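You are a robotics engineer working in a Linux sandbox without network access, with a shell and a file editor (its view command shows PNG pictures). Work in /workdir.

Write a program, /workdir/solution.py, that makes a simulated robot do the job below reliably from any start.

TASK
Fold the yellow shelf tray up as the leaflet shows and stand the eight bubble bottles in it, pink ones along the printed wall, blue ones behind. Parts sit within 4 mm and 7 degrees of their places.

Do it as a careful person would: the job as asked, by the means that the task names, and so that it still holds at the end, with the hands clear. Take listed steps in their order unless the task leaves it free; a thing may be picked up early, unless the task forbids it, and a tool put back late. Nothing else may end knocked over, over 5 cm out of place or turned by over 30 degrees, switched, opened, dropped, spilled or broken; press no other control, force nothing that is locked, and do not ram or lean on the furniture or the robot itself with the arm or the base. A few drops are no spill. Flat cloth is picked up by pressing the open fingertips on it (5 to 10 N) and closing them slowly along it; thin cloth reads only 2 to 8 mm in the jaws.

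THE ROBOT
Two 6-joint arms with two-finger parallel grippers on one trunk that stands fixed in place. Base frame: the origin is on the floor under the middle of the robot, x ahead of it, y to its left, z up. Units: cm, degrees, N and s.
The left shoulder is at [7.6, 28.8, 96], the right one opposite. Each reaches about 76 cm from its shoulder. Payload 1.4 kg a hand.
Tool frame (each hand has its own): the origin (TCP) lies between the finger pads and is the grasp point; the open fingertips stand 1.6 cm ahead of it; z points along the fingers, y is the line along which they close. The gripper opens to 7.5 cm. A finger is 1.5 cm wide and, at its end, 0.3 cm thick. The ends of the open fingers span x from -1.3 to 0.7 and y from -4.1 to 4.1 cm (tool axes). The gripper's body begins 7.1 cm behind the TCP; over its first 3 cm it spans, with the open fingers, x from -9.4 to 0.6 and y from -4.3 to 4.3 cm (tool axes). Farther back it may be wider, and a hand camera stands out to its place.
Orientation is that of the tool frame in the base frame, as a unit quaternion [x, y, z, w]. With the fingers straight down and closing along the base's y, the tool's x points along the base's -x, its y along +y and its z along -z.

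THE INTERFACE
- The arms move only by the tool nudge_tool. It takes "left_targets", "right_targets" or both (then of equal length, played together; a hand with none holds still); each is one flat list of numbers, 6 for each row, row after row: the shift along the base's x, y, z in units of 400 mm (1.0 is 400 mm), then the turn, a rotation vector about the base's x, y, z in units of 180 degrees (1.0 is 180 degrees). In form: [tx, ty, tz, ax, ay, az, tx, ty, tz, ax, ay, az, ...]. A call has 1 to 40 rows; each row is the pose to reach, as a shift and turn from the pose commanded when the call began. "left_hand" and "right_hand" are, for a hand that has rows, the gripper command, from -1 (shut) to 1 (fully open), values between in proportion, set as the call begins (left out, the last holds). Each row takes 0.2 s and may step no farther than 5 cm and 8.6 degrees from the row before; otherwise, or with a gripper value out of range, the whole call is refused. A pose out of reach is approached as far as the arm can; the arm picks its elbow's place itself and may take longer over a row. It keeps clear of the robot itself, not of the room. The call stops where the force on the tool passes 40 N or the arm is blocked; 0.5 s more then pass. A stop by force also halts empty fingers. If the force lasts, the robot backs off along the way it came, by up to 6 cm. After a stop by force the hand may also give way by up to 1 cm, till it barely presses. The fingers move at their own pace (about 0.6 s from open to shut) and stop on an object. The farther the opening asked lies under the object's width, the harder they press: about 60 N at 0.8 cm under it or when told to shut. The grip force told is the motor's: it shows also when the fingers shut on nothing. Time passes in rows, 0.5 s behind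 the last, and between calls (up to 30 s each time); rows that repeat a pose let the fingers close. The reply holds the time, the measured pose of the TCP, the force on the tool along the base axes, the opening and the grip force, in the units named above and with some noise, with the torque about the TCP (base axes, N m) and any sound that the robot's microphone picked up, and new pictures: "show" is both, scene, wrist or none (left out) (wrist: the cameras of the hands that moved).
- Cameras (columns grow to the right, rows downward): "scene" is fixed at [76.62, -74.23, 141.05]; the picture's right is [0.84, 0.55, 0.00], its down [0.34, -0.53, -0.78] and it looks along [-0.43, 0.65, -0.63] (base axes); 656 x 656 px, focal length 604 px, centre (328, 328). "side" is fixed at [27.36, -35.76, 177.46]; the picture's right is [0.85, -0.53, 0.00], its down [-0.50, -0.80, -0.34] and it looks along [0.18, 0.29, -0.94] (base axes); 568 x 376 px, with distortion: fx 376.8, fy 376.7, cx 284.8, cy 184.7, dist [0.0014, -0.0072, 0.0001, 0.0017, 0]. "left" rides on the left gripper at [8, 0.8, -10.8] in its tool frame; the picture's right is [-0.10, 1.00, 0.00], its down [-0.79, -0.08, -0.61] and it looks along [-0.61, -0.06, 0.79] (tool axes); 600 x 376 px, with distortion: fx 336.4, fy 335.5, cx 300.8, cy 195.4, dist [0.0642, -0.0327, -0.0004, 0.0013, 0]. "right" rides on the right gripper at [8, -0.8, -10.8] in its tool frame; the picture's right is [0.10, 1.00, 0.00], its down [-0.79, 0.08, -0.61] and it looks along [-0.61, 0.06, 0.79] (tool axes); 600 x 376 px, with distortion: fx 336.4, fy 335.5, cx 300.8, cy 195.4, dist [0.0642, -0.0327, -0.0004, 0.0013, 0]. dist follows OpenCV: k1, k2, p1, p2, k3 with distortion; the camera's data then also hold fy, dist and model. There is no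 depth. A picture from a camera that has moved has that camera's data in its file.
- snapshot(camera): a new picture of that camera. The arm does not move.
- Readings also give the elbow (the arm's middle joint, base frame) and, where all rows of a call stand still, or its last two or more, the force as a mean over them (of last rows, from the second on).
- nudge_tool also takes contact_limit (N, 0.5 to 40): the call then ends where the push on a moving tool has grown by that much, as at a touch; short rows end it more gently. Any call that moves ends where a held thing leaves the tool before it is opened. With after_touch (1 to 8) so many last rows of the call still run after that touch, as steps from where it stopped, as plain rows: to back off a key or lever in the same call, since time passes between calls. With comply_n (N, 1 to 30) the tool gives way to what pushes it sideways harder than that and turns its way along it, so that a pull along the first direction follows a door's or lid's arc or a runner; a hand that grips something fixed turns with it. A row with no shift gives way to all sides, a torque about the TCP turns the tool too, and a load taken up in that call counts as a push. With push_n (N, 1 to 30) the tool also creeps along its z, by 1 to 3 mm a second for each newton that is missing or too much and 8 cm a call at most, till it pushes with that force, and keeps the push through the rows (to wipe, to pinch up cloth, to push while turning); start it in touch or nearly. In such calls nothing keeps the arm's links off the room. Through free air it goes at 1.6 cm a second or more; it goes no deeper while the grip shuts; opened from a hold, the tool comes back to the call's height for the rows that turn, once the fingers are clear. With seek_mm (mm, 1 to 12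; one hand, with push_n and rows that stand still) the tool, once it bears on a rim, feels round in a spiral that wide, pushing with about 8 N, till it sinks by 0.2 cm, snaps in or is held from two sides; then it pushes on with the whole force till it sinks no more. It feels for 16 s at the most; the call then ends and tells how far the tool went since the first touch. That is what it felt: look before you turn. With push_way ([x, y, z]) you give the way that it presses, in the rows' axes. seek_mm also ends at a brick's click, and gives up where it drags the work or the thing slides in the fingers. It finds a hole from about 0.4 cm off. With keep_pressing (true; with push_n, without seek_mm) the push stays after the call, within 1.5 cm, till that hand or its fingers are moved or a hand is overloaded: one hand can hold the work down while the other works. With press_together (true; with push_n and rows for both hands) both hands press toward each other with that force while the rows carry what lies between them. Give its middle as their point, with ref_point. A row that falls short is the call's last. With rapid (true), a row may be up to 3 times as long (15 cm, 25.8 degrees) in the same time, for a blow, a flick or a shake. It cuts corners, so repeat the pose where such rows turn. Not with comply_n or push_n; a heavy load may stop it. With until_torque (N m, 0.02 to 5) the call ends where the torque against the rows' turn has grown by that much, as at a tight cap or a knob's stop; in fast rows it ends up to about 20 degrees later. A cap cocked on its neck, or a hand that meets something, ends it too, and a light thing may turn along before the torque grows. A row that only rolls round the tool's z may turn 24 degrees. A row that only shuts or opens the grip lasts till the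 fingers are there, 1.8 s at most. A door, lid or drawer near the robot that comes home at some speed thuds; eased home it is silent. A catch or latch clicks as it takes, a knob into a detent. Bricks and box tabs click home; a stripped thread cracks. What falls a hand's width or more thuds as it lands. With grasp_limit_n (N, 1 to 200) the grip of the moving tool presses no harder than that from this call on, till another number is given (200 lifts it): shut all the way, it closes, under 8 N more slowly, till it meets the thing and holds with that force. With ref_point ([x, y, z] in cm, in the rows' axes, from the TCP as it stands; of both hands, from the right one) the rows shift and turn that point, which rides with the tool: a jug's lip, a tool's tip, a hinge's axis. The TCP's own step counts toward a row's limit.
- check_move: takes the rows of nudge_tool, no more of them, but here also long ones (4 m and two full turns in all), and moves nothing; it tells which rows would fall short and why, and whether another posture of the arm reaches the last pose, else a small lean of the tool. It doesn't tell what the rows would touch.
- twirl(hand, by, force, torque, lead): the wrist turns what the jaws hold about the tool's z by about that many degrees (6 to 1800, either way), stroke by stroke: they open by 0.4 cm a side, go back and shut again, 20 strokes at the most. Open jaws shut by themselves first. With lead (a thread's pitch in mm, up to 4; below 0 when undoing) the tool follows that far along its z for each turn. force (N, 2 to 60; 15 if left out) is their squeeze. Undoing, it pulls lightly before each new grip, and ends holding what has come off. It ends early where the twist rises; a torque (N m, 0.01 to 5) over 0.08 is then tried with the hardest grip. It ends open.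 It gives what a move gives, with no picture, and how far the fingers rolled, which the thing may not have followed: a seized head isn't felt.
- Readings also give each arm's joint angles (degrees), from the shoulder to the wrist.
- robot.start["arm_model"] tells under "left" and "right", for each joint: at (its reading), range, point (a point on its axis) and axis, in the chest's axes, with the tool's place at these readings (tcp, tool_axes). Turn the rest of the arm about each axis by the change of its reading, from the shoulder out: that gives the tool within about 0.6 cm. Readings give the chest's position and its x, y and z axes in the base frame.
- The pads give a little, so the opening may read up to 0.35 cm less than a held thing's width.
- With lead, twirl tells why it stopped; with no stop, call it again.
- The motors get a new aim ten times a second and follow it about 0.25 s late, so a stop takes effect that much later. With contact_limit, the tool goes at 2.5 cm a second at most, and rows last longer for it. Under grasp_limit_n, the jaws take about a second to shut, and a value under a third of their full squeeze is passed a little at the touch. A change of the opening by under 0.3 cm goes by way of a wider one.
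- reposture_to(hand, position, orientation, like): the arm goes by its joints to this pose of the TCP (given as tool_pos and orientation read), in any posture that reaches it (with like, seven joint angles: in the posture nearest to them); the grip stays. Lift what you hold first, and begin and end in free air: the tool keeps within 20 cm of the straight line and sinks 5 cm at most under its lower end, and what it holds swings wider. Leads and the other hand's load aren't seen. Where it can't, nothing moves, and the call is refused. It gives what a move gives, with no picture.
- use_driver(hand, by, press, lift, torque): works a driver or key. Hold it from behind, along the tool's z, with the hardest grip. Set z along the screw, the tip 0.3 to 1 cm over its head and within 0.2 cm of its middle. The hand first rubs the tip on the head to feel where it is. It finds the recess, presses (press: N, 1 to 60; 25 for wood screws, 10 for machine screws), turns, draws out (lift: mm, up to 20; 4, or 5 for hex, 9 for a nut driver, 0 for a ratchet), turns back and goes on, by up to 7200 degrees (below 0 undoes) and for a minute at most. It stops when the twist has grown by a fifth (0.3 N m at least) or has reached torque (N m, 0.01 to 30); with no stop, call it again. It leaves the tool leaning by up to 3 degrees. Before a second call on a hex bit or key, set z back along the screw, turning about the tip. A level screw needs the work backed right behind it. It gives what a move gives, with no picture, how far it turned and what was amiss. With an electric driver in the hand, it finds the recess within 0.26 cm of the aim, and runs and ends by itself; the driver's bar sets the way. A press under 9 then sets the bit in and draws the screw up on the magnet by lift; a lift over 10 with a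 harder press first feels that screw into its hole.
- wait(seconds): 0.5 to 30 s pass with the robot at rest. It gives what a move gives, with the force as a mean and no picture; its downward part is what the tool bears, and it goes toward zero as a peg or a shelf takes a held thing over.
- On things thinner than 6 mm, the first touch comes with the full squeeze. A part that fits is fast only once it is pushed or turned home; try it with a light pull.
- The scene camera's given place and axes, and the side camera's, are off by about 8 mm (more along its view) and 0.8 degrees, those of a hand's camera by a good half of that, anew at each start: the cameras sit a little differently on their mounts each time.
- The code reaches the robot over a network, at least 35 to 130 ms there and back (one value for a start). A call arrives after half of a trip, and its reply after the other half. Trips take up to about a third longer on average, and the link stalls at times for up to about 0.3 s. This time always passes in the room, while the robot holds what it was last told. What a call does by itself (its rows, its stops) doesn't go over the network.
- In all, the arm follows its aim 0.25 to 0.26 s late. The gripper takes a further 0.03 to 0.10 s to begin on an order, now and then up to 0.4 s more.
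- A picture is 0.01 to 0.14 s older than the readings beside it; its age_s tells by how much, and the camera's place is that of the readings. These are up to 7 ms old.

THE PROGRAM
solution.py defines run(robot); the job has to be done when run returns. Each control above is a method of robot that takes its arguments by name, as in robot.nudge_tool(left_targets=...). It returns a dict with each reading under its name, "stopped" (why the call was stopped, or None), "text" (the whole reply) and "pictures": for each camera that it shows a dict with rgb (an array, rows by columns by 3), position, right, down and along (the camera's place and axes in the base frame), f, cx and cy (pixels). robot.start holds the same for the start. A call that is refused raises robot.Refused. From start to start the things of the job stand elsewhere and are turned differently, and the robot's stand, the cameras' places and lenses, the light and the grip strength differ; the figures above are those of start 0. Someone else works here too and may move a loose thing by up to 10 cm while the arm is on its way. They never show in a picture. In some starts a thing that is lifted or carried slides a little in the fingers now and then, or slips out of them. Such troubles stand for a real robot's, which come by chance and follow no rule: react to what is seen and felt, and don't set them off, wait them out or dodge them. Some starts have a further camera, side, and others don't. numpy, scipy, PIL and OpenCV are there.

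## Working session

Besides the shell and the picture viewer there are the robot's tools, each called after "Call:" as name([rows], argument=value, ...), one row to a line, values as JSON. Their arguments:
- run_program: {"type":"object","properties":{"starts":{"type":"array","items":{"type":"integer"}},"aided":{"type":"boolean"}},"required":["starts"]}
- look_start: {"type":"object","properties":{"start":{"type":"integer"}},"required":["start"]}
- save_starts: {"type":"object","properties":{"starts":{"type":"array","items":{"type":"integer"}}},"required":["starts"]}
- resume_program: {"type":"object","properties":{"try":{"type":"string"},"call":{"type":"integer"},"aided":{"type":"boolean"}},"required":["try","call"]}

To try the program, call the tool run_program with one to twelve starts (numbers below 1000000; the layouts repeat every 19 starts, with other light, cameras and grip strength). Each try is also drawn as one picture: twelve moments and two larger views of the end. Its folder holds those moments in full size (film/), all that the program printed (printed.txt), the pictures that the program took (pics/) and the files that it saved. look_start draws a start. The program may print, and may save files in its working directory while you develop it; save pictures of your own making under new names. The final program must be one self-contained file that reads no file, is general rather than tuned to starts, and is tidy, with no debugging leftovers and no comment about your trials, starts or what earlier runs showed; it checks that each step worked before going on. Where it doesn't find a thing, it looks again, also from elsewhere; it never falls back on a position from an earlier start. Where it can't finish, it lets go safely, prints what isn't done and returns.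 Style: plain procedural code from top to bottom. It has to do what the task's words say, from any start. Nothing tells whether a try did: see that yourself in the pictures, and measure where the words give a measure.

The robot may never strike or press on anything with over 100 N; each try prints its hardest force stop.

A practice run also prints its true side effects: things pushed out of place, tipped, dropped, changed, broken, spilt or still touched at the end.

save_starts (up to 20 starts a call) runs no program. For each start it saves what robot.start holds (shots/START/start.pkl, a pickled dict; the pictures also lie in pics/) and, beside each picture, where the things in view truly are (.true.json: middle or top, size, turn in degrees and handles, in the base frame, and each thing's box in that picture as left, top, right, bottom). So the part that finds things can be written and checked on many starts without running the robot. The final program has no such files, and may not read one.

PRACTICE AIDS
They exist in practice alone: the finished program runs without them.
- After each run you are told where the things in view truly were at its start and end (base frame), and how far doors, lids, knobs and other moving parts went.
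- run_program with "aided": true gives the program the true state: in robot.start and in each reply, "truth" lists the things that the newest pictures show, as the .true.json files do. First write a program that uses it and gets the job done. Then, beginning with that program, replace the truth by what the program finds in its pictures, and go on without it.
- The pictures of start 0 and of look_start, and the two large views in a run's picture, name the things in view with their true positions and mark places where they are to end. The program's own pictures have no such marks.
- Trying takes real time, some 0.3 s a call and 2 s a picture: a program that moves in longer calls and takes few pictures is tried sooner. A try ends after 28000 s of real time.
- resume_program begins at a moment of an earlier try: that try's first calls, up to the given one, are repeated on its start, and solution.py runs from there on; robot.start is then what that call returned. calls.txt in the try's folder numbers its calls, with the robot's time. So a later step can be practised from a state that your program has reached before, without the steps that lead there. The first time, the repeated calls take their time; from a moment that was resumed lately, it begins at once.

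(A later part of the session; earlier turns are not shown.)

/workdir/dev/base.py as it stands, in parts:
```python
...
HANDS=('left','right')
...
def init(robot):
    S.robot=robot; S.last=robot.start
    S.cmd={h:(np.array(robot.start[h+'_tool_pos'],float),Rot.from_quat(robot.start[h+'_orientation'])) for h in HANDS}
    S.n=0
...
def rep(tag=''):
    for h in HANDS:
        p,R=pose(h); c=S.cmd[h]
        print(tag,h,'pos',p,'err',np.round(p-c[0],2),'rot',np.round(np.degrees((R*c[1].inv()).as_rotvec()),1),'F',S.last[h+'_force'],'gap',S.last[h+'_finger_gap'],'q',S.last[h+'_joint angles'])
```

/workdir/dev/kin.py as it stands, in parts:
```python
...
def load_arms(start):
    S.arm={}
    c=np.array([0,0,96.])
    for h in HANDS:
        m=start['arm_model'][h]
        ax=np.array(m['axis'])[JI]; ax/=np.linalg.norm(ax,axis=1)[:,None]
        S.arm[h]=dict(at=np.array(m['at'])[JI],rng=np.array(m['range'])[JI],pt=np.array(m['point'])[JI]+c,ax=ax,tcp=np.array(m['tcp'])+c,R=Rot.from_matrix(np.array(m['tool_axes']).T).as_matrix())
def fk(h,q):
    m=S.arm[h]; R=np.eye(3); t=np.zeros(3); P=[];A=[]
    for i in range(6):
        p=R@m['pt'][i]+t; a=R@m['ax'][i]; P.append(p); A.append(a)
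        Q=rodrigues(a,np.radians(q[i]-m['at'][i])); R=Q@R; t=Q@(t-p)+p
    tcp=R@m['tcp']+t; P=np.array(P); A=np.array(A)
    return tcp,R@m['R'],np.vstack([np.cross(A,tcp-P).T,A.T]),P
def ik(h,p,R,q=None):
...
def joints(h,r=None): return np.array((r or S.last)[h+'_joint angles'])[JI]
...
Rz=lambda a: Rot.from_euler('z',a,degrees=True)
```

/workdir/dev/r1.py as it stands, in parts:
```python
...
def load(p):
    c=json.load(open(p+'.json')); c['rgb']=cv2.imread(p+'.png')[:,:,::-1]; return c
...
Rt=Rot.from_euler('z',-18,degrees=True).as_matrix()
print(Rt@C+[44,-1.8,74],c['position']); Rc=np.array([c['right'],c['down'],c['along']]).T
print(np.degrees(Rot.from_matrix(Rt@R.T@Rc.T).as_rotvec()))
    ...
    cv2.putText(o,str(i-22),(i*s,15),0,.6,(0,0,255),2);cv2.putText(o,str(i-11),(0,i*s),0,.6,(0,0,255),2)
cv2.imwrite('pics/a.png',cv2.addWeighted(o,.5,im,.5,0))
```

Call:
run_program(starts=[0,10,12], aided=true)

```text
start 0: the program ran to its end; ended at 69 s after 25 calls; force stops 0; side effects: none; picture: runs/003_start0/film.png
truly, at the start (base frame, cm): yellow shelf tray middle [44.0, -1.8, 74.1], turned -108.0 degrees; small bubble bottle middle [41.3, 25.5, 79.9], turned 4.0 degrees; small bubble bottle middle [42.9, -30.2, 79.9], turned 167.0 degrees; small bubble bottle middle [44.5, 34.3, 79.9], turned 35.0 degrees; small bubble bottle middle [36.6, -38.7, 79.9], turned 72.0 degrees; small bubble bottle middle [56.8, -29.0, 79.9], turned 7.0 degrees; small bubble bottle middle [49.6, 22.2, 79.9], turned -28.0 degrees; small bubble bottle middle [58.8, -42.8, 79.9], turned 13.0 degrees; small bubble bottle middle [63.6, 21.7, 79.9], turned 69.0 degrees; yellow shelf tray front wall middle [36.5, 0.7, 74.1], turned to -0.0 degrees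 (shut 90.0, open 0.0); yellow shelf tray left front ear middle [40.6, 12.5, 74.1], turned to -0.0 degrees (shut 90.0, open 0.0); yellow shelf tray left outer wall middle [48.1, 10.5, 74.1], turned to 0.0 degrees (shut 90.0, open 0.0); yellow shelf tray left wall top middle [49.0, 13.2, 74.1], turned to -0.0 degrees (shut 90.0, open 0.0); yellow shelf tray left inner wall middle [49.8, 15.8, 74.1], turned to -0.0 degrees (shut 90.0, open 0.0); yellow shelf tray right front ear middle [32.7, -11.3, 74.1], turned to 0.0 degrees (shut 90.0, open 0.0); yellow shelf tray back wall middle [51.5, -4.3, 74.1], turned to -0.0 degrees (shut 90.0, open 0.0)
truly, at the end (base frame, cm): yellow shelf tray middle [44.0, -1.8, 74.1], turned -108.0 degrees; small bubble bottle middle [41.3, 25.5, 79.9], turned 4.0 degrees; small bubble bottle middle [42.9, -30.2, 79.9], turned 167.0 degrees; small bubble bottle middle [44.5, 34.3, 79.9], turned 35.0 degrees; small bubble bottle middle [36.6, -38.7, 79.9], turned 72.0 degrees; small bubble bottle middle [56.8, -29.0, 79.9], turned 7.0 degrees; small bubble bottle middle [49.6, 22.2, 79.9], turned -28.0 degrees; small bubble bottle middle [58.8, -42.8, 79.9], turned 13.0 degrees; small bubble bottle middle [63.6, 21.7, 79.9], turned 69.0 degrees; yellow shelf tray right inner wall middle [38.2, -19.4, 74.1], turned to -0.0 degrees (shut 90.0, open 0.0); yellow shelf tray left front ear middle [40.6, 12.5, 74.1], turned to -0.0 degrees (shut 90.0, open 0.0); yellow shelf tray right wall top middle [39.0, -16.8, 74.1], turned to -0.0 degrees (shut 90.0, open 0.0); yellow shelf tray left inner wall middle [49.8, 15.8, 74.1], turned to -0.0 degrees (shut 90.0, open 0.0); yellow shelf tray right outer wall middle [39.9, -14.2, 74.1], turned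 to 0.0 degrees (shut 90.0, open 0.0); yellow shelf tray right front ear middle [32.7, -11.3, 74.1], turned to 0.0 degrees (shut 90.0, open 0.0); yellow shelf tray left wall top middle [49.0, 13.2, 74.1], turned to -0.0 degrees (shut 90.0, open 0.0)
truly, parts that move: yellow shelf tray front wall turns from 90 (shut) to 0 (open) degrees: -0 at the start, -0 to -0 on the way, -0 at the end; yellow shelf tray left front ear turns from 90 (shut) to 0 (open) degrees: -0 at the start, -0 to -0 on the way, -0 at the end; yellow shelf tray left outer wall turns from 90 (shut) to 0 (open) degrees: 0 at the start, 0 to 0 on the way, 0 at the end; yellow shelf tray left wall top turns from 90 (shut) to 0 (open) degrees: -0 at the start, -0 to -0 on the way, -0 at the end; yellow shelf tray left inner wall turns from 90 (shut) to 0 (open) degrees: -0 at the start, -0 to -0 on the way, -0 at the end; yellow shelf tray right front ear turns from 90 (shut) to 0 (open) degrees: 0 at the start, 0 to 0 on the way, 0 at the end; yellow shelf tray back wall turns from 90 (shut) to 0 (open) degrees: -0 at the start, -0 to -0 on the way, -0 at the end; yellow shelf tray right inner wall turns from 90 (shut) to 0 (open) degrees: -0 at the start, -0 to -0 on the way, -0 at the end
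left [-0.24  0.12 -0.28] [-0.2  0.5  0.6] [1.5, -2.1, 0.6]
left [0.18 0.07 0.21] [ 0.2 -0.7 -0.7] [-2.4, 2.4, -0.3]
left [-0.23  0.03 -0.23] [-0.1  0.5  0.6] [0.8, -0.3, -0.2]
left [0.02 0.13 0.29] [ 0.4 -0.4 -0.6] [-0.7, 0.4, 1.1]
left [-0.3   0.06 -0.16] [0.1 1.  0.5] [1.6, -1.2, -1.1]
left [-0.16 -0.15  0.05] [-0.6 -0.4  0.6] [-1.5, 1.5, 0.8]
left [-0.31  0.04 -0.14] [ 0.4  0.4 -1. ] [2.0, -0.3, -1.0]
left [ 0.08 -0.08  0.09] [-0.1 -0.4  0.8] [-2.0, 0.5, -0.2]
left [-0.02 -0.21  0.06] [-0.9  0.1  0.6] [-3.2, 2.7, 0.7]
right [-0.13 -0.19 -0.11] [-0.4  0.2 -0.7] [1.6, 1.8, -0.3]
right [ 0.1  -0.16  0.07] [-0.2 -0.8  0.3] [-2.0, -0.1, -1.3]
right [-0.12 -0.21 -0.1 ] [-0.7  0.1  0.2] [1.8, 1.9, 0.7]
right [-0.07  0.11  0.16] [ 0.7  0.2 -0.3] [-0.3, -0.7, 0.1]
right [ 0.19 -0.16 -0.12] [-0.3 -0.3 -0.6] [-2.1, 0.3, -0.3]
right [-0.04 -0.3   0.28] [-0.6 -0.3  0.4] [-3.2, -1.4, 0.1]
right [-0.21 -0.04 -0.22] [-0.1  0.7 -0.6] [1.6, 1.5, -0.9]
right [-0.03  0.2   0.17] [ 0.7  0.1 -0.6] [-1.8, -2.6, 0.8]
right [-0.1  -0.35 -0.26] [-0.7  0.4  0.4] [1.8, 1.2, -0.5]

start 10: the program ran to its end; ended at 63 s after 25 calls; force stops 0; side effects: none; picture: runs/003_start10/film.png
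truly, at the start (base frame, cm): yellow shelf tray middle [49.1, 4.1, 74.1], turned -86.0 degrees; small bubble bottle middle [36.8, 25.4, 79.9], turned 18.0 degrees; small bubble bottle middle [41.9, -31.2, 79.9], turned 53.0 degrees; small bubble bottle middle [38.8, 34.8, 79.9], turned 44.0 degrees; small bubble bottle middle [36.4, -41.8, 79.9], turned -65.0 degrees; small bubble bottle middle [52.5, -32.3, 79.9], turned -9.0 degrees; small bubble bottle middle [55.2, 22.7, 79.9], turned 23.0 degrees; small bubble bottle middle [56.1, -44.7, 79.9], turned -21.0 degrees; small bubble bottle middle [61.7, 42.1, 79.9], turned -4.0 degrees; yellow shelf tray left front ear middle [40.4, 16.1, 74.1], turned to -0.0 degrees (shut 90.0, open 0.0); yellow shelf tray left wall top middle [47.9, 19.9, 74.1], turned to -0.0 degrees (shut 90.0, open 0.0); yellow shelf tray left inner wall middle [47.7, 22.6, 74.1], turned to -0.0 degrees (shut 90.0, open 0.0); yellow shelf tray left outer wall middle [48.1, 17.1, 74.1], turned to 0.0 degrees (shut 90.0, open 0.0); yellow shelf tray front wall middle [41.2, 3.5, 74.1], turned to -0.0 degrees (shut 90.0, open 0.0); yellow shelf tray right front ear middle [42.3, -9.0, 74.1], turned to 0.0 degrees (shut 90.0, open 0.0); yellow shelf tray left back ear middle [55.9, 17.2, 74.1], turned to 0.0 degrees (shut 90.0, open 0.0)
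truly, at the end (base frame, cm): yellow shelf tray middle [49.1, 4.1, 74.1], turned -86.0 degrees; small bubble bottle middle [36.8, 25.4, 79.9], turned 18.0 degrees; small bubble bottle middle [41.9, -31.2, 79.9], turned 53.0 degrees; small bubble bottle middle [38.8, 34.8, 79.9], turned 44.0 degrees; small bubble bottle middle [36.4, -41.8, 79.9], turned -65.0 degrees; small bubble bottle middle [52.5, -32.3, 79.9], turned -9.0 degrees; small bubble bottle middle [55.2, 22.7, 79.9], turned 23.0 degrees; small bubble bottle middle [56.1, -44.7, 79.9], turned -21.0 degrees; small bubble bottle middle [61.7, 42.1, 79.9], turned -4.0 degrees; yellow shelf tray left front ear middle [40.4, 16.1, 74.1], turned to -0.0 degrees (shut 90.0, open 0.0); yellow shelf tray left inner wall middle [47.7, 22.6, 74.1], turned to -0.0 degrees (shut 90.0, open 0.0); yellow shelf tray left wall top middle [47.9, 19.9, 74.1], turned to -0.0 degrees (shut 90.0, open 0.0); yellow shelf tray left outer wall middle [48.1, 17.1, 74.1], turned to 0.0 degrees (shut 90.0, open 0.0); yellow shelf tray right front ear middle [42.3, -9.0, 74.1], turned to 0.0 degrees (shut 90.0, open 0.0); yellow shelf tray right inner wall middle [50.5, -14.3, 74.1], turned to -0.0 degrees (shut 90.0, open 0.0); yellow shelf tray right wall top middle [50.3, -11.6, 74.1], turned to -0.0 degrees (shut 90.0, open 0.0)
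truly, parts that move: yellow shelf tray left front ear turns from 90 (shut) to 0 (open) degrees: -0 at the start, -0 to -0 on the way, -0 at the end; yellow shelf tray left wall top turns from 90 (shut) to 0 (open) degrees: -0 at the start, -0 to -0 on the way, -0 at the end; yellow shelf tray left inner wall turns from 90 (shut) to 0 (open) degrees: -0 at the start, -0 to -0 on the way, -0 at the end; yellow shelf tray left outer wall turns from 90 (shut) to 0 (open) degrees: 0 at the start, 0 to 0 on the way, 0 at the end; yellow shelf tray front wall turns from 90 (shut) to 0 (open) degrees: -0 at the start, -0 to -0 on the way, -0 at the end; yellow shelf tray right front ear turns from 90 (shut) to 0 (open) degrees: 0 at the start, 0 to 0 on the way, 0 at the end; yellow shelf tray left back ear turns from 90 (shut) to 0 (open) degrees: 0 at the start, 0 to 0 on the way, 0 at the end; yellow shelf tray right inner wall turns from 90 (shut) to 0 (open) degrees: -0 at the start, -0 to -0 on the way, -0 at the end
left [-0.08 -0.09 -0.04] [-0.6 -0.   0.4] [-2.0, 1.4, -0.2]
left [-0.02  0.32 -0.08] [ 0.7  0.2 -0.6] [-1.7, 1.0, -0.4]
left [-0.11  0.32 -0.29] [ 1.   0.4 -0.4] [2.9, -0.3, 0.3]
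left [-0.18  0.02  0.17] [-0.6  0.2  0.3] [-3.0, 2.1, 0.3]
left [-0.28  0.28 -0.24] [ 0.8  0.4 -0.5] [2.2, -0.1, 0.4]
left [-0.28 -0.   -0.28] [ 0.3  0.6 -0.6] [1.4, 0.1, -1.3]
left [-0.09 -0.05 -0.25] [-0.5  0.4  0.4] [3.4, -1.7, -0.2]
left [-0.19  0.29 -0.22] [ 0.4  0.3 -0.4] [4.0, -0.9, -0.1]
left [-0.34  0.03 -0.19] [-0.3  0.9  0.4] [1.8, -1.4, -1.5]
right [0.2  0.09 0.21] [ 0.4 -0.7 -0.5] [-0.6, 0.7, 1.0]
right [-0.12 -0.16 -0.21] [-0.6  0.4 -0.7] [2.7, 2.2, 0.6]
right [-0.11  0.21  0.06] [ 1.  -0.  -0.1] [-2.8, -1.9, -0.5]
right [0.03 0.14 0.09] [-0.1 -0.7 -0.5] [-1.1, -0.1, -0.1]
right [-0.06 -0.35 -0.39] [-0.8  0.3  0.7] [4.5, 2.2, -0.4]
right [-0.2  -0.08 -0.23] [-0.   1.2 -0.3] [1.9, 2.0, -1.7]
right [-0.02  0.22  0.04] [ 1.   0.1 -0.4] [-1.8, -1.8, 0.1]
right [-0.07 -0.22 -0.3 ] [-0.9  0.1  0.4] [1.9, 1.2, 0.1]
right [0.22 0.08 0.05] [-0.1 -0.8 -0.2] [-3.6, -1.7, 0.5]

start 12: the program ran to its end; ended at 63 s after 25 calls; force stops 0; side effects: none; picture: runs/003_start12/film.png
truly, at the start (base frame, cm): yellow shelf tray middle [41.3, 5.9, 74.1], turned -96.0 degrees; small bubble bottle middle [30.9, 36.8, 79.9], turned -14.0 degrees; small bubble bottle middle [32.9, -22.4, 79.9], turned -9.0 degrees; small bubble bottle middle [32.3, 43.9, 79.9], turned 5.0 degrees; small bubble bottle middle [36.4, -37.4, 79.9], turned 78.0 degrees; small bubble bottle middle [43.8, -26.0, 79.9], turned 88.0 degrees; small bubble bottle middle [38.5, 32.4, 79.9], turned 24.0 degrees; small bubble bottle middle [57.7, -31.5, 79.9], turned -5.0 degrees; small bubble bottle middle [56.7, 45.2, 79.9], turned 160.0 degrees; yellow shelf tray left front ear middle [35.0, 19.3, 74.1], turned to -0.0 degrees (shut 90.0, open 0.0); yellow shelf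 tray right front ear middle [32.2, -5.7, 74.1], turned to 0.0 degrees (shut 90.0, open 0.0); yellow shelf tray right inner wall middle [39.2, -12.5, 74.1], turned to -0.0 degrees (shut 90.0, open 0.0); yellow shelf tray right wall top middle [39.5, -9.8, 74.1], turned to -0.0 degrees (shut 90.0, open 0.0); yellow shelf tray left outer wall middle [42.8, 18.9, 74.1], turned to 0.0 degrees (shut 90.0, open 0.0); yellow shelf tray left wall top middle [43.1, 21.6, 74.1], turned to -0.0 degrees (shut 90.0, open 0.0); yellow shelf tray right outer wall middle [39.8, -7.0, 74.1], turned to 0.0 degrees (shut 90.0, open 0.0)
truly, at the end (base frame, cm): yellow shelf tray middle [41.3, 5.9, 74.1], turned -96.0 degrees; small bubble bottle middle [30.9, 36.8, 79.9], turned -14.0 degrees; small bubble bottle middle [32.9, -22.4, 79.9], turned -9.0 degrees; small bubble bottle middle [32.3, 43.9, 79.9], turned 5.0 degrees; small bubble bottle middle [36.4, -37.4, 79.9], turned 78.0 degrees; small bubble bottle middle [43.8, -26.0, 79.9], turned 88.0 degrees; small bubble bottle middle [38.5, 32.4, 79.9], turned 24.0 degrees; small bubble bottle middle [57.7, -31.5, 79.9], turned -5.0 degrees; small bubble bottle middle [56.7, 45.2, 79.9], turned 160.0 degrees; yellow shelf tray left front ear middle [35.0, 19.3, 74.1], turned to -0.0 degrees (shut 90.0, open 0.0); yellow shelf tray left inner wall middle [43.4, 24.3, 74.1], turned to -0.0 degrees (shut 90.0, open 0.0); yellow shelf tray left wall top middle [43.1, 21.6, 74.1], turned to -0.0 degrees (shut 90.0, open 0.0); yellow shelf tray left outer wall middle [42.8, 18.9, 74.1], turned to 0.0 degrees (shut 90.0, open 0.0); yellow shelf tray right inner wall middle [39.2, -12.5, 74.1], turned to -0.0 degrees (shut 90.0, open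 0.0); yellow shelf tray right wall top middle [39.5, -9.8, 74.1], turned to -0.0 degrees (shut 90.0, open 0.0); yellow shelf tray left back ear middle [50.4, 17.5, 74.1], turned to 0.0 degrees (shut 90.0, open 0.0)
truly, parts that move: yellow shelf tray left front ear turns from 90 (shut) to 0 (open) degrees: -0 at the start, -0 to -0 on the way, -0 at the end; yellow shelf tray right front ear turns from 90 (shut) to 0 (open) degrees: 0 at the start, 0 to 0 on the way, 0 at the end; yellow shelf tray right inner wall turns from 90 (shut) to 0 (open) degrees: -0 at the start, -0 to -0 on the way, -0 at the end; yellow shelf tray right wall top turns from 90 (shut) to 0 (open) degrees: -0 at the start, -0 to -0 on the way, -0 at the end; yellow shelf tray left outer wall turns from 90 (shut) to 0 (open) degrees: 0 at the start, 0 to 0 on the way, 0 at the end; yellow shelf tray left wall top turns from 90 (shut) to 0 (open) degrees: -0 at the start, -0 to -0 on the way, -0 at the end; yellow shelf tray right outer wall turns from 90 (shut) to 0 (open) degrees: 0 at the start, 0 to 0 on the way, 0 at the end; yellow shelf tray left inner wall turns from 90 (shut) to 0 (open) degrees: -0 at the start, -0 to -0 on the way, -0 at the end
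left [0.28 0.05 0.18] [ 0.1 -0.5  0.6] [-3.3, 0.7, -1.0]
left [-0.04  0.22 -0.16] [0.4 0.1 0.5] [2.5, -1.1, 0.1]
left [-0.23  0.01 -0.12] [-0.3  0.7  0.3] [2.3, -1.9, -0.6]
left [0.05 0.04 0.29] [ 0.6 -0.5 -0.6] [-0.2, 0.2, 0.6]
left [-0.25 -0.08 -0.24] [-0.4  0.9  0.4] [0.9, -1.1, 0.1]
left [-0.05 -0.18  0.01] [-0.8 -0.1  0.6] [-0.3, 0.7, 0.3]
left [ 0.13  0.12 -0.12] [ 0.2 -0.4 -0.7] [1.2, -0.7, -0.5]
left [-0.21  0.27 -0.12] [ 0.9  0.1 -0.2] [1.5, -0.3, 0.1]
left [-0.04 -0.09  0.14] [-0.8  0.   0.3] [-2.2, 1.8, 0.4]
right [-0.05 -0.13 -0.11] [-0.6  0.1 -0.7] [1.5, 0.2, -0.6]
right [ 0.21 -0.04 -0.01] [-0.  -0.9  0.7] [-1.9, -2.5, 0.1]
right [-0.11 -0.14  0.07] [-0.4  0.2 -0.7] [-2.2, -2.1, 0.6]
right [-0.2   0.02  0.04] [-0.3  0.3  0.9] [-1.3, -1.4, 0.6]
right [-0.09 -0.25 -0.19] [-0.8  0.1  0.7] [1.7, 1.2, -0.1]
right [-0.18 -0.05  0.14] [ 0.3  0.4 -0.7] [-1.8, -1.9, -0.1]
right [ 0.05  0.07 -0.14] [-0.2 -0.1 -0.5] [0.7, -0.1, -0.6]
right [-0.12 -0.1   0.27] [-0.6  0.2 -0.5] [-2.7, -2.0, -0.1]
right [-0.22  0.03 -0.11] [-0.2  0.7  0.9] [2.0, 2.0, -0.6]
```

```bash
cd /workdir; ls runs/003_start0; cat > dev/cal.py <<'EOF'
exec(open('/workdir/dev/base.py').read()); exec(open('/workdir/dev/kin.py').read())
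from scipy.optimize import least_squares
from scipy import ndimage as ndi
def proj(c,Pc):
    x=Pc[:,0]/Pc[:,2]; y=Pc[:,1]/Pc[:,2]; k=c.get('dist',np.zeros(5)); r=x*x+y*y
    g=1+k[0]*r+k[1]*r*r+k[4]*r**3
    return np.c_[c['f']*(x*g+2*k[2]*x*y+k[3]*(r+2*x*x))+c['cx'],c.get('fy',c['f'])*(y*g+k[2]*(r+2*y*y)+2*k[3]*x*y)+c['cy']]
G0=dict(wall=10.35,ear0=10.2,ear1=10.0,eu1=12.7,eu2=15.1,ev2=8.4,in0=5.1,in1=4.8,end=20.7,s0=9.75,s1=10.2,sv0=1.7,sv1=3.9)
def segs(g):
    g=dict(zip(G0,g)); L=[]
    q=[((g['wall'],0),(g['wall'],10)),((g['ear0'],10.5),(g['ear1'],g['eu1'])),((g['ear1'],g['eu1']),(g['ev2'],g['eu2'])),((g['ev2'],g['eu2']),(6.2,g['eu2'])),((g['in0'],16.1),(g['in1'],g['end'])),((g['in1'],g['end']),(4.0,g['end'])),((1.6,g['end']),(0,g['end']))]
    q+=[((g['sv0'],g['s0']),(g['sv1'],g['s0']))[::-1][::-1],((g['sv1'],g['s1']),(g['sv0'],g['s1']))]
    q[-2]=q[-2][::-1]; q[-1]=q[-1][::-1]
    q+=[((g['sv0'],g['s0']),(g['sv0'],g['s1'])),((g['sv1'],g['s1']),(g['sv1'],g['s0']))]
    P=[];N=[];I=[]
    for i,((a,b),n) in enumerate(zip(q,[14,4,4,4,8,2,3,4,4,1,1])):
        a=np.array(a);b=np.array(b); d=(b-a)/np.linalg.norm(b-a); t=(np.arange(n)+1)/(n+1)
        for sx in(1,-1):
            for sy in (1,-1):
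                P.append((a+t[:,None]*(b-a))*[sx,sy]); N.append(np.tile(np.array([d[1],-d[0]])*[sx,sy],(n,1))); I+=[i]*n
    P=np.vstack(P);N=np.vstack(N)
    return np.c_[P,np.full(len(P),.15)],np.c_[N,np.zeros(len(N))],np.array(I)
def yel(rgb):
    f=rgb.astype('f4'); return np.minimum(f[...,0],f[...,1]*1.25)*.8-f[...,2]
def tocam(x,V,P):
    R=Rot.from_rotvec(x[:3]).as_matrix()@V['R']; return (P-V['C']-x[3:6])@R
def measure(V,g,w):
    P,N,I=segs(g); c=V['c']
    Pc=tocam(V['x'],V,P); u=proj(c,Pc); 
    Tn=np.cross(N,[0,0,1]); t=proj(c,tocam(V['x'],V,P+.05*Tn))-u; n=np.c_[t[:,1],-t[:,0]]; n/=np.linalg.norm(n,axis=1)[:,None]
    n*=np.sign(((proj(c,tocam(V['x'],V,P+.05*N))-u)*n).sum(1))[:,None]
    s=np.arange(-w-2,w+2.01,.5); Q=u[:,None]+s[None,:,None]*n[:,None]
    Y=ndi.map_coordinates(V['Y'],[Q[...,1],Q[...,0]],order=1,cval=np.nan); L=ndi.map_coordinates(V['L'],[Q[...,1],Q[...,0]],order=1)
    d=Y[:,:-4]-Y[:,4:]; d=np.nan_to_num(d); k=np.clip(d.argmax(1),1,d.shape[1]-2); r=np.arange(len(k))
    a,b,e=d[r,k-1],d[r,k],d[r,k+1]; off=s[k+2]+.5*np.clip(.5*(a-e)/(a-2*b+e-1e-6),-1,1)
    ok=(b>.25*V['top'])&(Pc[:,2]>3)&(np.abs(Pc[:,:2]/Pc[:,2:]).max(1)<1.1)&(L[r,np.minimum(k+9,len(s)-1)]>V['dark'])&(np.abs(off)<w)&np.isfinite(Y).all(1)
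    if w>4: ok&=I<7
    V['m']=(ok,u+off[:,None]*n,n)
def res(V,x,g):
    ok,u,n=V['m']; P=segs(g)[0][ok]
    return ((proj(V['c'],tocam(x,V,P))-u[ok])*n[ok]).sum(1)
views=[]
for s in (0,10,12):
    st,log=pickle.load(open(f'runs/003_start{s}/log.pkl','rb'))
    T={t['name'].replace('yellow shelf tray','').strip():t for t in st['truth'] if 'yellow' in t['name']}
    c0=np.array(T['']['centre']); c0[2]=74; d=np.array(T['left inner wall']['handles'][0])-c0
    Rt=Rz(np.degrees(np.arctan2(d[1],d[0]))-90).as_matrix()
    for h,cmd,r in log:
        c=r['pictures'][h]; Y=yel(c['rgb']); L=c['rgb'].max(2).astype('f4')
        V=dict(s=s,h=h,r=r,st=st,cmd=cmd,c=c,Rt=Rt,c0=c0,R=Rt.T@np.array([c['right'],c['down'],c['along']]).T,C=Rt.T@(c['position']-c0),x=np.zeros(6),Y=Y,L=L,top=np.percentile(Y,95),dark=.45*np.median(L[Y>.7*np.percentile(Y,95)]))
        views.append(V)
g=np.array(list(G0.values()))
for V in views:
    for w in (30,20,12,8,4,3):
        measure(V,g,w)
        V['x']=least_squares(lambda x:np.r_[res(V,x,g),x[:3]/.05,x[3:]/1.],V['x'],loss='cauchy',f_scale=w/4).x
for it in range(3):
    for V in views: measure(V,g,3)
    Js=[];rs=[]
    H=np.zeros((len(g),)*2); b=np.zeros(len(g))
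    for V in views:
        r0=res(V,V['x'],g); W=1/(1+(r0/.6)**2)
        Jx=np.array([(res(V,V['x']+1e-4*e,g)-r0)/1e-4 for e in np.eye(6)]).T
        Jg=np.array([(res(V,V['x'],g+1e-4*e)-r0)/1e-4 for e in np.eye(len(g))]).T
        A=Jx.T*W@Jx+1e-3*np.eye(6); B=Jx.T*W@Jg
        H+=Jg.T*W@Jg-B.T@np.linalg.solve(A,B); b+=Jg.T*W@r0-B.T@np.linalg.solve(A,Jx.T*W@r0)
    k=list(G0).index('wall'); H[k,k]+=1e7
    g=g-np.linalg.solve(H+1e-2*np.eye(len(g)),b)
    for V in views: V['x']=least_squares(lambda x:np.r_[res(V,x,g),x[:3]/.1,x[3:]/2.],V['x'],loss='cauchy',f_scale=.6).x
    print(dict(zip(G0,np.round(g,2).tolist())))
for V in views:
    r=V['r'];h=V['h']; p=V['Rt'].T@(np.array(r[h+'_tool_pos'])-V['c0']); x=V['x']
    dp=Rot.from_rotvec(x[:3]).apply(p-V['C'])+V['C']+x[3:]-p
    print(V['s'],h[0],V['m'][0].sum(),'%.2f'%np.median(np.abs(res(V,x,g))),'rot',np.round(np.degrees(V['Rt']@x[:3]),1),'dtcp',np.round(V['Rt']@dp,2))
pickle.dump([{k:v for k,v in V.items() if k not in('Y','L')} for V in views],open('dev/views.pkl','wb'))
EOF
python3 dev/cal.py
```

```text
calls.txt
film
film.png
log.pkl
pics
printed.txt
solution.pyTraceback (most recent call last):
  File "/workdir/dev/cal.py", line 46, in <module>
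    c0=np.array(T['']['centre']); c0[2]=74; d=np.array(T['left inner wall']['handles'][0])-c0
                                                       ~^^^^^^^^^^^^^^^^^^^
KeyError: 'left inner wall'
```

```bash
cd /workdir; sed -i "s/for t in st\['truth'\] if 'yellow'/for t in sum([r['truth'] for _,_,r in log],[]) if 'yellow'/" dev/cal.py; python3 dev/cal.py
```

```text
{'wall': 10.35, 'ear0': 10.13, 'ear1': 9.98, 'eu1': 12.74, 'eu2': 15.24, 'ev2': 8.55, 'in0': 5.17, 'in1': 4.88, 'end': 20.82, 's0': 9.66, 's1': 10.11, 'sv0': 1.72, 'sv1': 3.98}
{'wall': 10.35, 'ear0': 10.13, 'ear1': 9.98, 'eu1': 12.73, 'eu2': 15.24, 'ev2': 8.55, 'in0': 5.18, 'in1': 4.89, 'end': 20.82, 's0': 9.65, 's1': 10.1, 'sv0': 1.72, 'sv1': 3.99}
{'wall': 10.35, 'ear0': 10.13, 'ear1': 9.98, 'eu1': 12.73, 'eu2': 15.24, 'ev2': 8.55, 'in0': 5.18, 'in1': 4.89, 'end': 20.82, 's0': 9.65, 's1': 10.1, 'sv0': 1.72, 'sv1': 3.99}
0 l 112 0.06 rot [0.9 0.7 1.5] dtcp [ 0.5   0.06 -0.6 ]
0 l 138 0.06 rot [1.2 0.2 1.1] dtcp [ 0.58  0.   -0.5 ]
0 l 100 0.07 rot [ 1.3 -0.   1.3] dtcp [ 0.55 -0.13 -0.6 ]
0 l 61 0.08 rot [1.6 0.6 1.1] dtcp [ 0.68  0.48 -0.72]
0 l 118 0.10 rot [1.  0.8 1.2] dtcp [ 0.49 -0.03 -0.55]
0 l 68 0.06 rot [ 1.3 -0.3  1.4] dtcp [ 0.57 -0.03 -0.63]
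0 l 59 0.08 rot [0.9 0.8 1. ] dtcp [ 0.6   0.5  -0.76]
0 l 116 0.08 rot [1.4 0.5 1.4] dtcp [ 0.78  0.51 -0.75]
0 l 35 0.04 rot [1.2 0.2 1.7] dtcp [ 0.51  0.44 -0.4 ]
0 r 106 0.07 rot [-3.2  2.  -1.3] dtcp [ 0.45 -0.5  -1.18]
0 r 125 0.08 rot [-2.6  2.8 -1.1] dtcp [ 0.38 -0.28 -0.85]
0 r 128 0.10 rot [-2.3  3.  -0.9] dtcp [ 0.38 -0.33 -1.01]
0 r 41 0.05 rot [-3.   1.2 -1.5] dtcp [ 0.46 -0.83 -0.63]
0 r 99 0.07 rot [-2.7  2.1 -1. ] dtcp [ 0.46 -0.34 -0.7 ]
0 r 56 0.09 rot [-2.8  2.4 -0.7] dtcp [ 0.36 -0.48 -0.83]
0 r 77 0.06 rot [-2.6  3.2 -1.1] dtcp [ 0.11 -0.16 -0.98]
0 r 52 0.05 rot [-4.8  3.  -1. ] dtcp [-0.67 -1.56 -1.97]
0 r 61 0.09 rot [-2.5  2.7 -1.1] dtcp [ 0.54 -0.52 -1.  ]
10 l 145 0.12 rot [ 2.3 -0.2 -3.9] dtcp [0.71 0.23 0.11]
10 l 103 0.10 rot [ 3.  -1.3 -4. ] dtcp [-0.18  0.32 -0.69]
10 l 128 0.12 rot [ 3.  -1.4 -3.5] dtcp [-0.08  0.6  -0.72]
10 l 54 0.08 rot [ 3.6 -0.7 -3.2] dtcp [ 0.4   0.55 -0.1 ]
10 l 116 0.12 rot [ 2.9 -1.1 -3.8] dtcp [-0.18  0.43 -0.61]
10 l 83 0.12 rot [ 3.4 -0.9 -3.5] dtcp [-0.39  0.26 -0.72]
10 l 82 0.10 rot [ 1.7 -1.1 -4.1] dtcp [ 0.71  0.24 -0.44]
10 l 116 0.12 rot [ 2.3 -1.  -4.1] dtcp [ 0.03  0.46 -0.57]
10 l 70 0.14 rot [ 3.1  0.4 -3.8] dtcp [0.47 0.41 0.1 ]
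10 r 121 0.10 rot [0.1 3.  0.6] dtcp [ 0.3  -0.71 -0.77]
10 r 129 0.12 rot [0.1 2.6 0.9] dtcp [ 0.3  -0.39 -0.99]
10 r 122 0.08 rot [0.1 3.1 0.4] dtcp [ 0.53 -0.73 -1.03]
10 r 53 0.07 rot [0.6 3.  0.2] dtcp [ 0.45 -0.64 -0.92]
10 r 73 0.11 rot [0.3 2.7 0.8] dtcp [ 0.1  -0.8  -0.96]
10 r 101 0.17 rot [-0.4  2.8  0.9] dtcp [ 0.39 -0.88 -1.13]
10 r 78 0.19 rot [0.  3.1 0.3] dtcp [ 0.6  -0.8  -1.09]
10 r 102 0.10 rot [0.4 2.8 1. ] dtcp [ 0.15 -0.76 -0.91]
10 r 118 0.10 rot [1.1 2.  0.1] dtcp [ 0.32 -0.41 -0.55]
12 l 107 0.10 rot [ 2.6  0.1 -2.3] dtcp [-0.08  0.74  0.42]
12 l 151 0.07 rot [ 2.6  0.8 -1.9] dtcp [-0.06  0.9   0.34]
12 l 101 0.10 rot [ 2.6  0.6 -2.1] dtcp [0.64 0.72 0.61]
12 l 73 0.13 rot [ 3.   0.1 -1.8] dtcp [-0.28  1.13 -0.12]
12 l 123 0.11 rot [ 2.7  0.8 -1.6] dtcp [ 0.03  1.07 -0.11]
12 l 83 0.09 rot [ 2.2  0.6 -2. ] dtcp [1.04 0.83 0.62]
12 l 44 0.08 rot [ 2.8  0.5 -2.3] dtcp [-0.24  0.9   0.17]
12 l 139 0.13 rot [ 3.1  0.2 -1.5] dtcp [-0.17  1.38 -0.3 ]
12 l 51 0.10 rot [ 3.   0.5 -1.4] dtcp [0.22 1.17 0.26]
12 r 105 0.09 rot [ 1.5 -0.8  0.5] dtcp [-0.17  1.01 -0.76]
12 r 122 0.09 rot [ 1.8 -1.7  0.4] dtcp [-0.01  0.74 -0.94]
12 r 101 0.08 rot [ 1.5 -1.5  0.5] dtcp [-0.    0.94 -0.59]
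12 r 72 0.07 rot [ 1.6 -1.1  0.4] dtcp [ 0.27  0.53 -0.81]
12 r 127 0.11 rot [ 1.7 -1.8  0.4] dtcp [-0.21  0.46 -1.04]
12 r 38 0.07 rot [ 0.6  1.1 -1.1] dtcp [ 0.02  0.18 -0.4 ]
12 r 110 0.09 rot [ 1.8 -1.4 -0. ] dtcp [-0.05  0.52 -1.35]
12 r 93 0.07 rot [ 1.6 -1.6  0.1] dtcp [ 0.1   0.47 -1.  ]
12 r 63 0.11 rot [ 1.7 -1.   0.6] dtcp [ 0.1   0.52 -1.03]
```

```bash
cd /workdir; cat > dev/cal2.py <<'EOF'
exec(open('/workdir/dev/base.py').read()); exec(open('/workdir/dev/kin.py').read())
from scipy.optimize import least_squares
np.set_printoptions(suppress=True,linewidth=200,precision=2)
views=pickle.load(open('dev/views.pkl','rb'))
def grav(h,q):
    t,R,J,P=fk(h,q); A=J[3:].T
    ms=[(1,(P[1]+P[2])/2,1.47),(2,(P[2]+P[3])/2,.98),(3,P[3]*.4+P[4]*.6,.47),(4,P[5],.4),(5,t+R@[-4,0,-8],.6)]
    return np.array([sum(np.cross(c-P[j],[0,0,-9.8*m])@A[j]/100 for k,c,m in ms if k>=j) for j in range(6)])
for s in (0,10,12):
  for h in HANDS:
    VV=[V for V in views if V['s']==s and V['h']==h and V['m'][0].sum()>55]
    load_arms(VV[0]['st'])
    D=[]
    for V in VV:
        r=V['r']; x=V['x']; p=np.array(r[h+'_tool_pos']); Rr=Rot.from_quat(r[h+'_orientation']).as_matrix()
        C=V['Rt']@(V['C']+x[3:])+V['c0']; Rc=V['Rt']@Rot.from_rotvec(x[:3]).as_matrix()@V['R']
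        c=V['c']; ct=Rr.T@(c['position']-p); Rct=Rr.T@np.array([c['right'],c['down'],c['along']]).T
        q=joints(h,r); qc=ik(h,*V['cmd'],q)[0]
        D.append((q,C,Rc,ct,Rct,grav(h,q),np.sign(qc-q),qc-q))
    def f(x,mode):
        o=[]
        for q,C,Rc,ct,Rct,g,sg,_ in D:
            dq=x[:6]+(x[12:18]*g if mode&1 else 0)+(x[18:24]*sg if mode&2 else 0)+(x[24:30]*np.tanh(g/.05) if mode&4 else 0)
            t,R,_,_=fk(h,q+dq); Cm=t+R@(ct+x[6:9]); Rm=R@Rot.from_rotvec(np.radians(x[9:12])).as_matrix()@Rct
            tip=Rct.T@-ct
            o.append(np.r_[(Cm+Rm@tip-C-Rc@tip)/.07,np.degrees(Rot.from_matrix(Rm@Rc.T).as_rotvec())/.15])
        return np.r_[np.ravel(o),x[:6]/2,x[6:9]/.3,x[9:12]/.4,x[12:18]/[.1,.1,.1,.5,.5,.5],x[18:]/.3]
    for mode in (0,1,2,4,7):
        r=least_squares(f,np.zeros(30),args=(mode,)); e=r.fun[:6*len(D)].reshape(-1,6)
        print(s,h[0],mode,'rms',np.sqrt((e**2).mean(0))*([.07]*3+[.15]*3),end=' ')
        print(r.x[:12] if mode==0 else r.x[12:18] if mode==1 else r.x[18:24] if mode==2 else r.x[24:] if mode==4 else '')
print(np.array([d[-1] for d in D])); print(D[0][3],D[0][4])
c=views[9]['c']; K=np.array([[c['f'],0,c['cx']],[0,c['fy'],c['cy']],[0,0,1]])
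Rct=D[0][4]; ct=np.array([8,-.8,-10.8])
def ray(u): 
    u=np.array([[[u[0]/3-1/3,u[1]/3-1/3+130]]]); v=Rct@np.r_[cv2.undistortPoints(u,K,c['dist'])[0,0],1]; return v/np.linalg.norm(v)
for n,a,b,sg in [('tipL',(902,85),(613,61),-1),('tipR',(922,87),(1203,106),1),('kinkL',(858,212),(510,180),-1),('kinkR',(972,215),(1302,232),1),('shR',(1217,552),(1680,574),1),('baseoR',(1240,643),(1743,672),1),('baseiR',(978,633),(1492,662),1)]:
    ra,rb=ray(a),ray(b); t=np.linalg.lstsq(np.c_[ra,-rb],[0,-sg*3.75,0],rcond=None)[0]; print(n,ct+ra*t[0])
EOF
python3 dev/cal2.py
```

```text
0 l 0 rms [0.07 0.1  0.11 0.13 0.23 0.25] [-0.34  1.55 -0.97  0.45  0.88  0.72 -0.38  0.15 -0.03  0.05  0.04 -0.09]
0 l 1 rms [0.05 0.11 0.05 0.16 0.16 0.24] [-0.   -0.08  0.05  0.24  0.56  0.05]
0 l 2 rms [0.06 0.12 0.08 0.13 0.18 0.15] [ 0.02 -0.09  0.03 -0.01 -0.11 -0.18]
0 l 4 rms [0.05 0.1  0.1  0.11 0.22 0.23] [ 0.    0.03 -0.02  0.15  0.22  0.17]
0 l 7 rms [0.04 0.11 0.05 0.12 0.18 0.14] 
0 r 0 rms [0.24 0.21 0.19 0.21 0.34 0.17] [-0.62  2.   -3.21  4.19  1.41  0.37 -0.6   0.16  0.89 -0.13  0.35 -0.01]
0 r 1 rms [0.14 0.16 0.09 0.28 0.31 0.15] [-0.   -0.13  0.09  1.22  0.16 -0.01]
0 r 2 rms [0.17 0.18 0.16 0.28 0.19 0.15] [-0.04 -0.11 -0.39 -0.07 -0.09 -0.07]
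0 r 4 rms [0.17 0.2  0.2  0.26 0.23 0.15] [-0.    0.04 -0.08  0.44  0.08 -0.07]
0 r 7 rms [0.14 0.16 0.05 0.29 0.22 0.12] 
10 l 0 rms [0.09 0.1  0.06 0.17 0.27 0.27] [ 0.85  0.86 -0.52  0.12  2.23 -3.37  0.29  0.21 -0.02 -0.09  0.08  0.08]
10 l 1 rms [0.06 0.1  0.06 0.15 0.21 0.27] [ 0.   -0.04  0.03  1.05  0.36  0.03]
10 l 2 rms [0.09 0.08 0.08 0.1  0.21 0.18] [ 0.07  0.05  0.04 -0.24 -0.05 -0.2 ]
10 l 4 rms [0.06 0.1  0.06 0.11 0.19 0.27] [ 0.    0.02 -0.01  0.41  0.07  0.26]
10 l 7 rms [0.06 0.08 0.06 0.07 0.14 0.18] 
10 r 0 rms [0.15 0.12 0.09 0.22 0.28 0.15] [-1.36  2.14 -2.01  1.8  -2.31 -1.74 -0.1  -0.15  0.15  0.35  0.21  0.01]
10 r 1 rms [0.09 0.1  0.09 0.2  0.1  0.16] [-0.   -0.02  0.07  1.27  0.18  0.03]
10 r 2 rms [0.1  0.11 0.05 0.17 0.16 0.11] [-0.04 -0.11  0.03 -0.22 -0.04 -0.11]
10 r 4 rms [0.14 0.11 0.1  0.23 0.19 0.15] [ 0.    0.04 -0.04  0.28  0.01  0.14]
10 r 7 rms [0.08 0.1  0.05 0.18 0.1  0.11] 
12 l 0 rms [0.14 0.14 0.18 0.16 0.24 0.22] [ 0.12  1.71 -1.52  1.76  1.9  -1.91  0.49  0.31 -0.51 -0.08 -0.28 -0.02]
12 l 1 rms [0.11 0.14 0.09 0.17 0.15 0.22] [-0.   -0.14  0.    0.41  0.04  0.01]
12 l 2 rms [0.13 0.12 0.14 0.13 0.24 0.2 ] [ 0.1  -0.17 -0.06 -0.05 -0.12 -0.16]
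12 l 4 rms [0.1  0.15 0.17 0.14 0.13 0.21] [ 0.    0.03 -0.04  0.31  0.06  0.07]
12 l 7 rms [0.1  0.12 0.08 0.14 0.13 0.2 ] 
12 r 0 rms [0.12 0.21 0.13 0.23 0.22 0.17] [ 0.46 -0.89  2.68 -3.79 -0.41  0.16  0.03 -0.1   0.54 -0.12 -0.09  0.02]
12 r 1 rms [0.1  0.21 0.09 0.26 0.18 0.16] [-0.    0.1  -0.09  0.24  0.51 -0.03]
12 r 2 rms [0.11 0.21 0.1  0.22 0.22 0.13] [-0.01 -0.09  0.13  0.09  0.02 -0.08]
12 r 4 rms [0.12 0.21 0.14 0.25 0.2  0.16] [-0.   -0.02  0.06  0.03  0.11 -0.17]
12 r 7 rms [0.08 0.2  0.06 0.26 0.19 0.11] 
[[-0.19 -0.3   0.22 -0.5  -0.6  -0.66]
 [-0.13  0.14 -0.19  0.55 -0.52  0.71]
 [-0.01  0.11  0.15 -0.5  -0.26 -0.49]
 [-0.11  0.02  0.09 -0.56  0.16  0.66]
 [-0.12 -0.32  0.23 -0.52 -0.64  0.74]
 [-0.07 -0.35  0.35 -0.04 -0.25 -0.56]
 [-0.05 -0.06  0.74 -1.09 -0.41 -0.46]
 [-0.06 -0.24  0.18 -0.48  0.48  0.72]]
[  8.05  -0.76 -10.76] [[ 0.1  -0.79 -0.61]
 [ 1.    0.08  0.06]
 [ 0.   -0.61  0.79]]
tipL [ 1.05 -0.16  0.65]
tipR [1.08 0.11 0.6 ]
kinkL [ 1.03 -0.63 -2.08]
kinkR [ 1.03  0.64 -1.98]
shR [ 1.11  2.36 -6.12]
baseoR [ 1.16  2.32 -6.89]
baseiR [ 1.17  0.4  -6.95]
```

```bash
cd /workdir; cat > dev/fing.py <<'EOF'
exec(open('/workdir/dev/base.py').read()); exec(open('/workdir/dev/kin.py').read())
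src=open('/workdir/dev/cal.py').read(); exec(src[src.index('from scipy.opt'):src.index('G0=')])
np.set_printoptions(suppress=True,linewidth=200,precision=2)
views=pickle.load(open('dev/views.pkl','rb'))
# A(y,z) K(y,z) Sh(y,z) tipz E(x,z) F(x,y,z)
F0=np.array([.25,1.3,.63,-1.05,2.35,-5.15,1.6,-.5,1.2,-3.,.15,-2.5,.6,.6])
def model(F,gap):
    A=np.array([.6,F[0],F[1]]);K=np.array([F[12],F[2],F[3]]);Sh=np.array([F[13],F[4],F[5]]);E=np.array([F[7],0,F[8]]);G=F[9:12]
    L=[(A,K,np.linspace(.1,.85,8),[0,1,0]),(K,Sh,np.linspace(.1,.7,6),[0,1,0]),(np.array([.6,0,F[6]]),np.array([.6,.2,F[6]]),np.array([.3,.4,.5,.6]),[.6,0,.8])]
    if gap>7: L.append((E,G,np.linspace(.1,.9,6),[0,-1,0]))
    P=[];T=[];N=[]
    for a,b,t,n in L:
        for s in (1,-1):
            m=np.array([1,s,1]); P.append((a+t[:,None]*(b-a)+[0,gap/2,0])*m); T+=[(b-a)*m]*len(t); N+=[np.array(n)*m]*len(t)
    return np.vstack(P),np.array(T),np.array(N)
def tc(x,V,P): return (P-V['ct']-x[:3])@(Rot.from_rotvec(x[3:]).as_matrix()@V['Rct'])
def meas(V,x,F,w):
    P,T,N=model(F,V['gap']); c=V['c']; u=proj(c,tc(x,V,P)); t=proj(c,tc(x,V,P+.01*T))-u; n=np.c_[t[:,1],-t[:,0]]; n/=np.linalg.norm(n,axis=1)[:,None]
    n*=np.sign(((proj(c,tc(x,V,P+.05*N))-u)*n).sum(1))[:,None]
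    s=np.arange(-w-2,w+2.01,.5); Q=u[:,None]+s[None,:,None]*n[:,None]
    Y=ndi.map_coordinates(V['L'],[Q[...,1],Q[...,0]],order=1,mode='nearest')
    d=(Y[:,4:]-Y[:,:-4])*(Y[:,:-4]<80); k=np.clip(d.argmax(1),1,d.shape[1]-2); r=np.arange(len(k))
    a,b,e=d[r,k-1],d[r,k],d[r,k+1]; off=s[k+2]+.5*np.clip(.5*(a-e)/(a-2*b+e-1e-6),-1,1)
    V['m']=(b>30,u+off[:,None]*n,n)
def res(V,x,F):
    ok,u,n=V['m']; return ((proj(V['c'],tc(x,V,model(F,V['gap'])[0][ok]))-u[ok])*n[ok]).sum(1)
Gs={}
for V in views:
    r=V['r'];h=V['h'];c=V['c']; p=np.array(r[h+'_tool_pos']); Rr=Rot.from_quat(r[h+'_orientation']).as_matrix()
    V['ct']=Rr.T@(c['position']-p); V['Rct']=Rr.T@np.array([c['right'],c['down'],c['along']]).T; V['gap']=r[h+'_finger_gap']; V['L']=c['rgb'].max(2).astype('f4')
    Gs.setdefault((V['s'],h),[]).append(V)
for VV in Gs.values():
    ct=np.mean([V['ct'] for V in VV],0); Rct=Rot.from_matrix([V['Rct'] for V in VV]).mean().as_matrix()
    print(ct,[V['gap'] for V in VV][:3],Rct.ravel().round(3).tolist(),VV[0]['c']['f'])
    for V in VV: V['ct']=ct;V['Rct']=Rct
X={k:np.zeros(6) for k in Gs}; F=F0
for w in (25,15,8,4,3):
    for k,VV in Gs.items():
        for V in VV: meas(V,X[k],F,w)
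        X[k]=least_squares(lambda x:np.r_[np.concatenate([res(V,x,F) for V in VV]),x[:3]/.5,x[3:]/.001],X[k],loss='cauchy',f_scale=w/4).x
for it in range(3):
    for k,VV in Gs.items():
        for V in VV: meas(V,X[k],F,3)
    def f(z):
        F=z[:14]; xs=z[14:].reshape(-1,6)
        return np.r_[np.concatenate([res(V,x,F) for x,VV in zip(xs,Gs.values()) for V in VV[:3]]),(xs/([.5]*3+[.005]*3)).ravel()*.3,(F-F0)*np.array([1,100,1,1,1,1,300,1,30,1,1,30,30,10])]
    r=least_squares(f,np.r_[F,np.ravel(list(X.values()))],loss='cauchy',f_scale=1.)
    F=r.x[:14]; X=dict(zip(X,r.x[14:].reshape(-1,6)))
    print(F,np.median(np.abs(r.fun)))
for k in X: print(k,X[k][:3],np.degrees(X[k][3:]))
ims=[]
for V in Gs[10,'right'][:2]:
    im=cv2.resize(V['c']['rgb'][:,:,::-1],None,fx=4,fy=4,interpolation=cv2.INTER_CUBIC)
    for u in proj(V['c'],tc(X[10,'right'],V,model(F,V['gap'])[0])): cv2.circle(im,tuple(int(v) for v in (u+.5)*4),2,(0,0,255),-1)
    ims.append(im[480:960,600:1800])
cv2.imwrite('pics/a.png',np.vstack(ims))
EOF
python3 dev/fing.py
```

```text
[  8.     0.74 -10.76] [7.5, 0.0, 3.8] [-0.097, -0.787, -0.609, 0.995, -0.078, -0.059, -0.001, -0.612, 0.791] 336.4
[  8.05  -0.8  -10.75] [7.5, 0.0, 3.8] [0.098, -0.786, -0.61, 0.995, 0.077, 0.06, 0.0, -0.613, 0.79] 336.4
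[  7.97   0.71 -10.75] [7.5, 0.0, 3.8] [-0.097, -0.787, -0.61, 0.995, -0.077, -0.059, -0.0, -0.613, 0.79] 336.4
[  8.01  -0.86 -10.74] [7.5, 0.0, 3.8] [0.098, -0.787, -0.609, 0.995, 0.078, 0.059, 0.001, -0.612, 0.791] 336.4
[  7.95   0.74 -10.76] [7.51, 0.0, 3.81] [-0.097, -0.786, -0.61, 0.995, -0.077, -0.059, -0.001, -0.613, 0.79] 336.4
[  8.03  -0.83 -10.75] [7.51, 0.0, 3.81] [0.099, -0.787, -0.609, 0.995, 0.079, 0.059, 0.001, -0.612, 0.791] 336.4
[ 0.22  1.3   0.64 -1.07  2.35 -5.22  1.6  -1.24  1.2  -3.01  0.02 -2.5   0.61  0.64] 0.28269641482829444
[ 0.23  1.3   0.64 -1.07  2.24 -5.    1.6  -1.44  1.2  -3.65 -0.02 -2.5   0.61  0.65] 0.2902998852295929
[ 0.23  1.3   0.64 -1.08  2.28 -5.1   1.6  -1.44  1.2  -4.1   0.04 -2.5   0.61  0.65] 0.276738755167639
(0, 'left') [-0.68  0.29  0.76] [ 0.04 -0.07 -0.11]
(0, 'right') [-0.58  0.03  0.9 ] [-0.06  0.23  0.42]
(10, 'left') [0.13 0.01 0.51] [-0.13  0.34 -0.8 ]
(10, 'right') [-0.48 -0.11  0.96] [ 0.25  0.01 -0.11]
(12, 'left') [ 0.36  0.31 -0.03] [-0.1  -0.07 -0.05]
(12, 'right') [-0.39 -0.17  1.3 ] [-0.18  0.31 -0.15]
```

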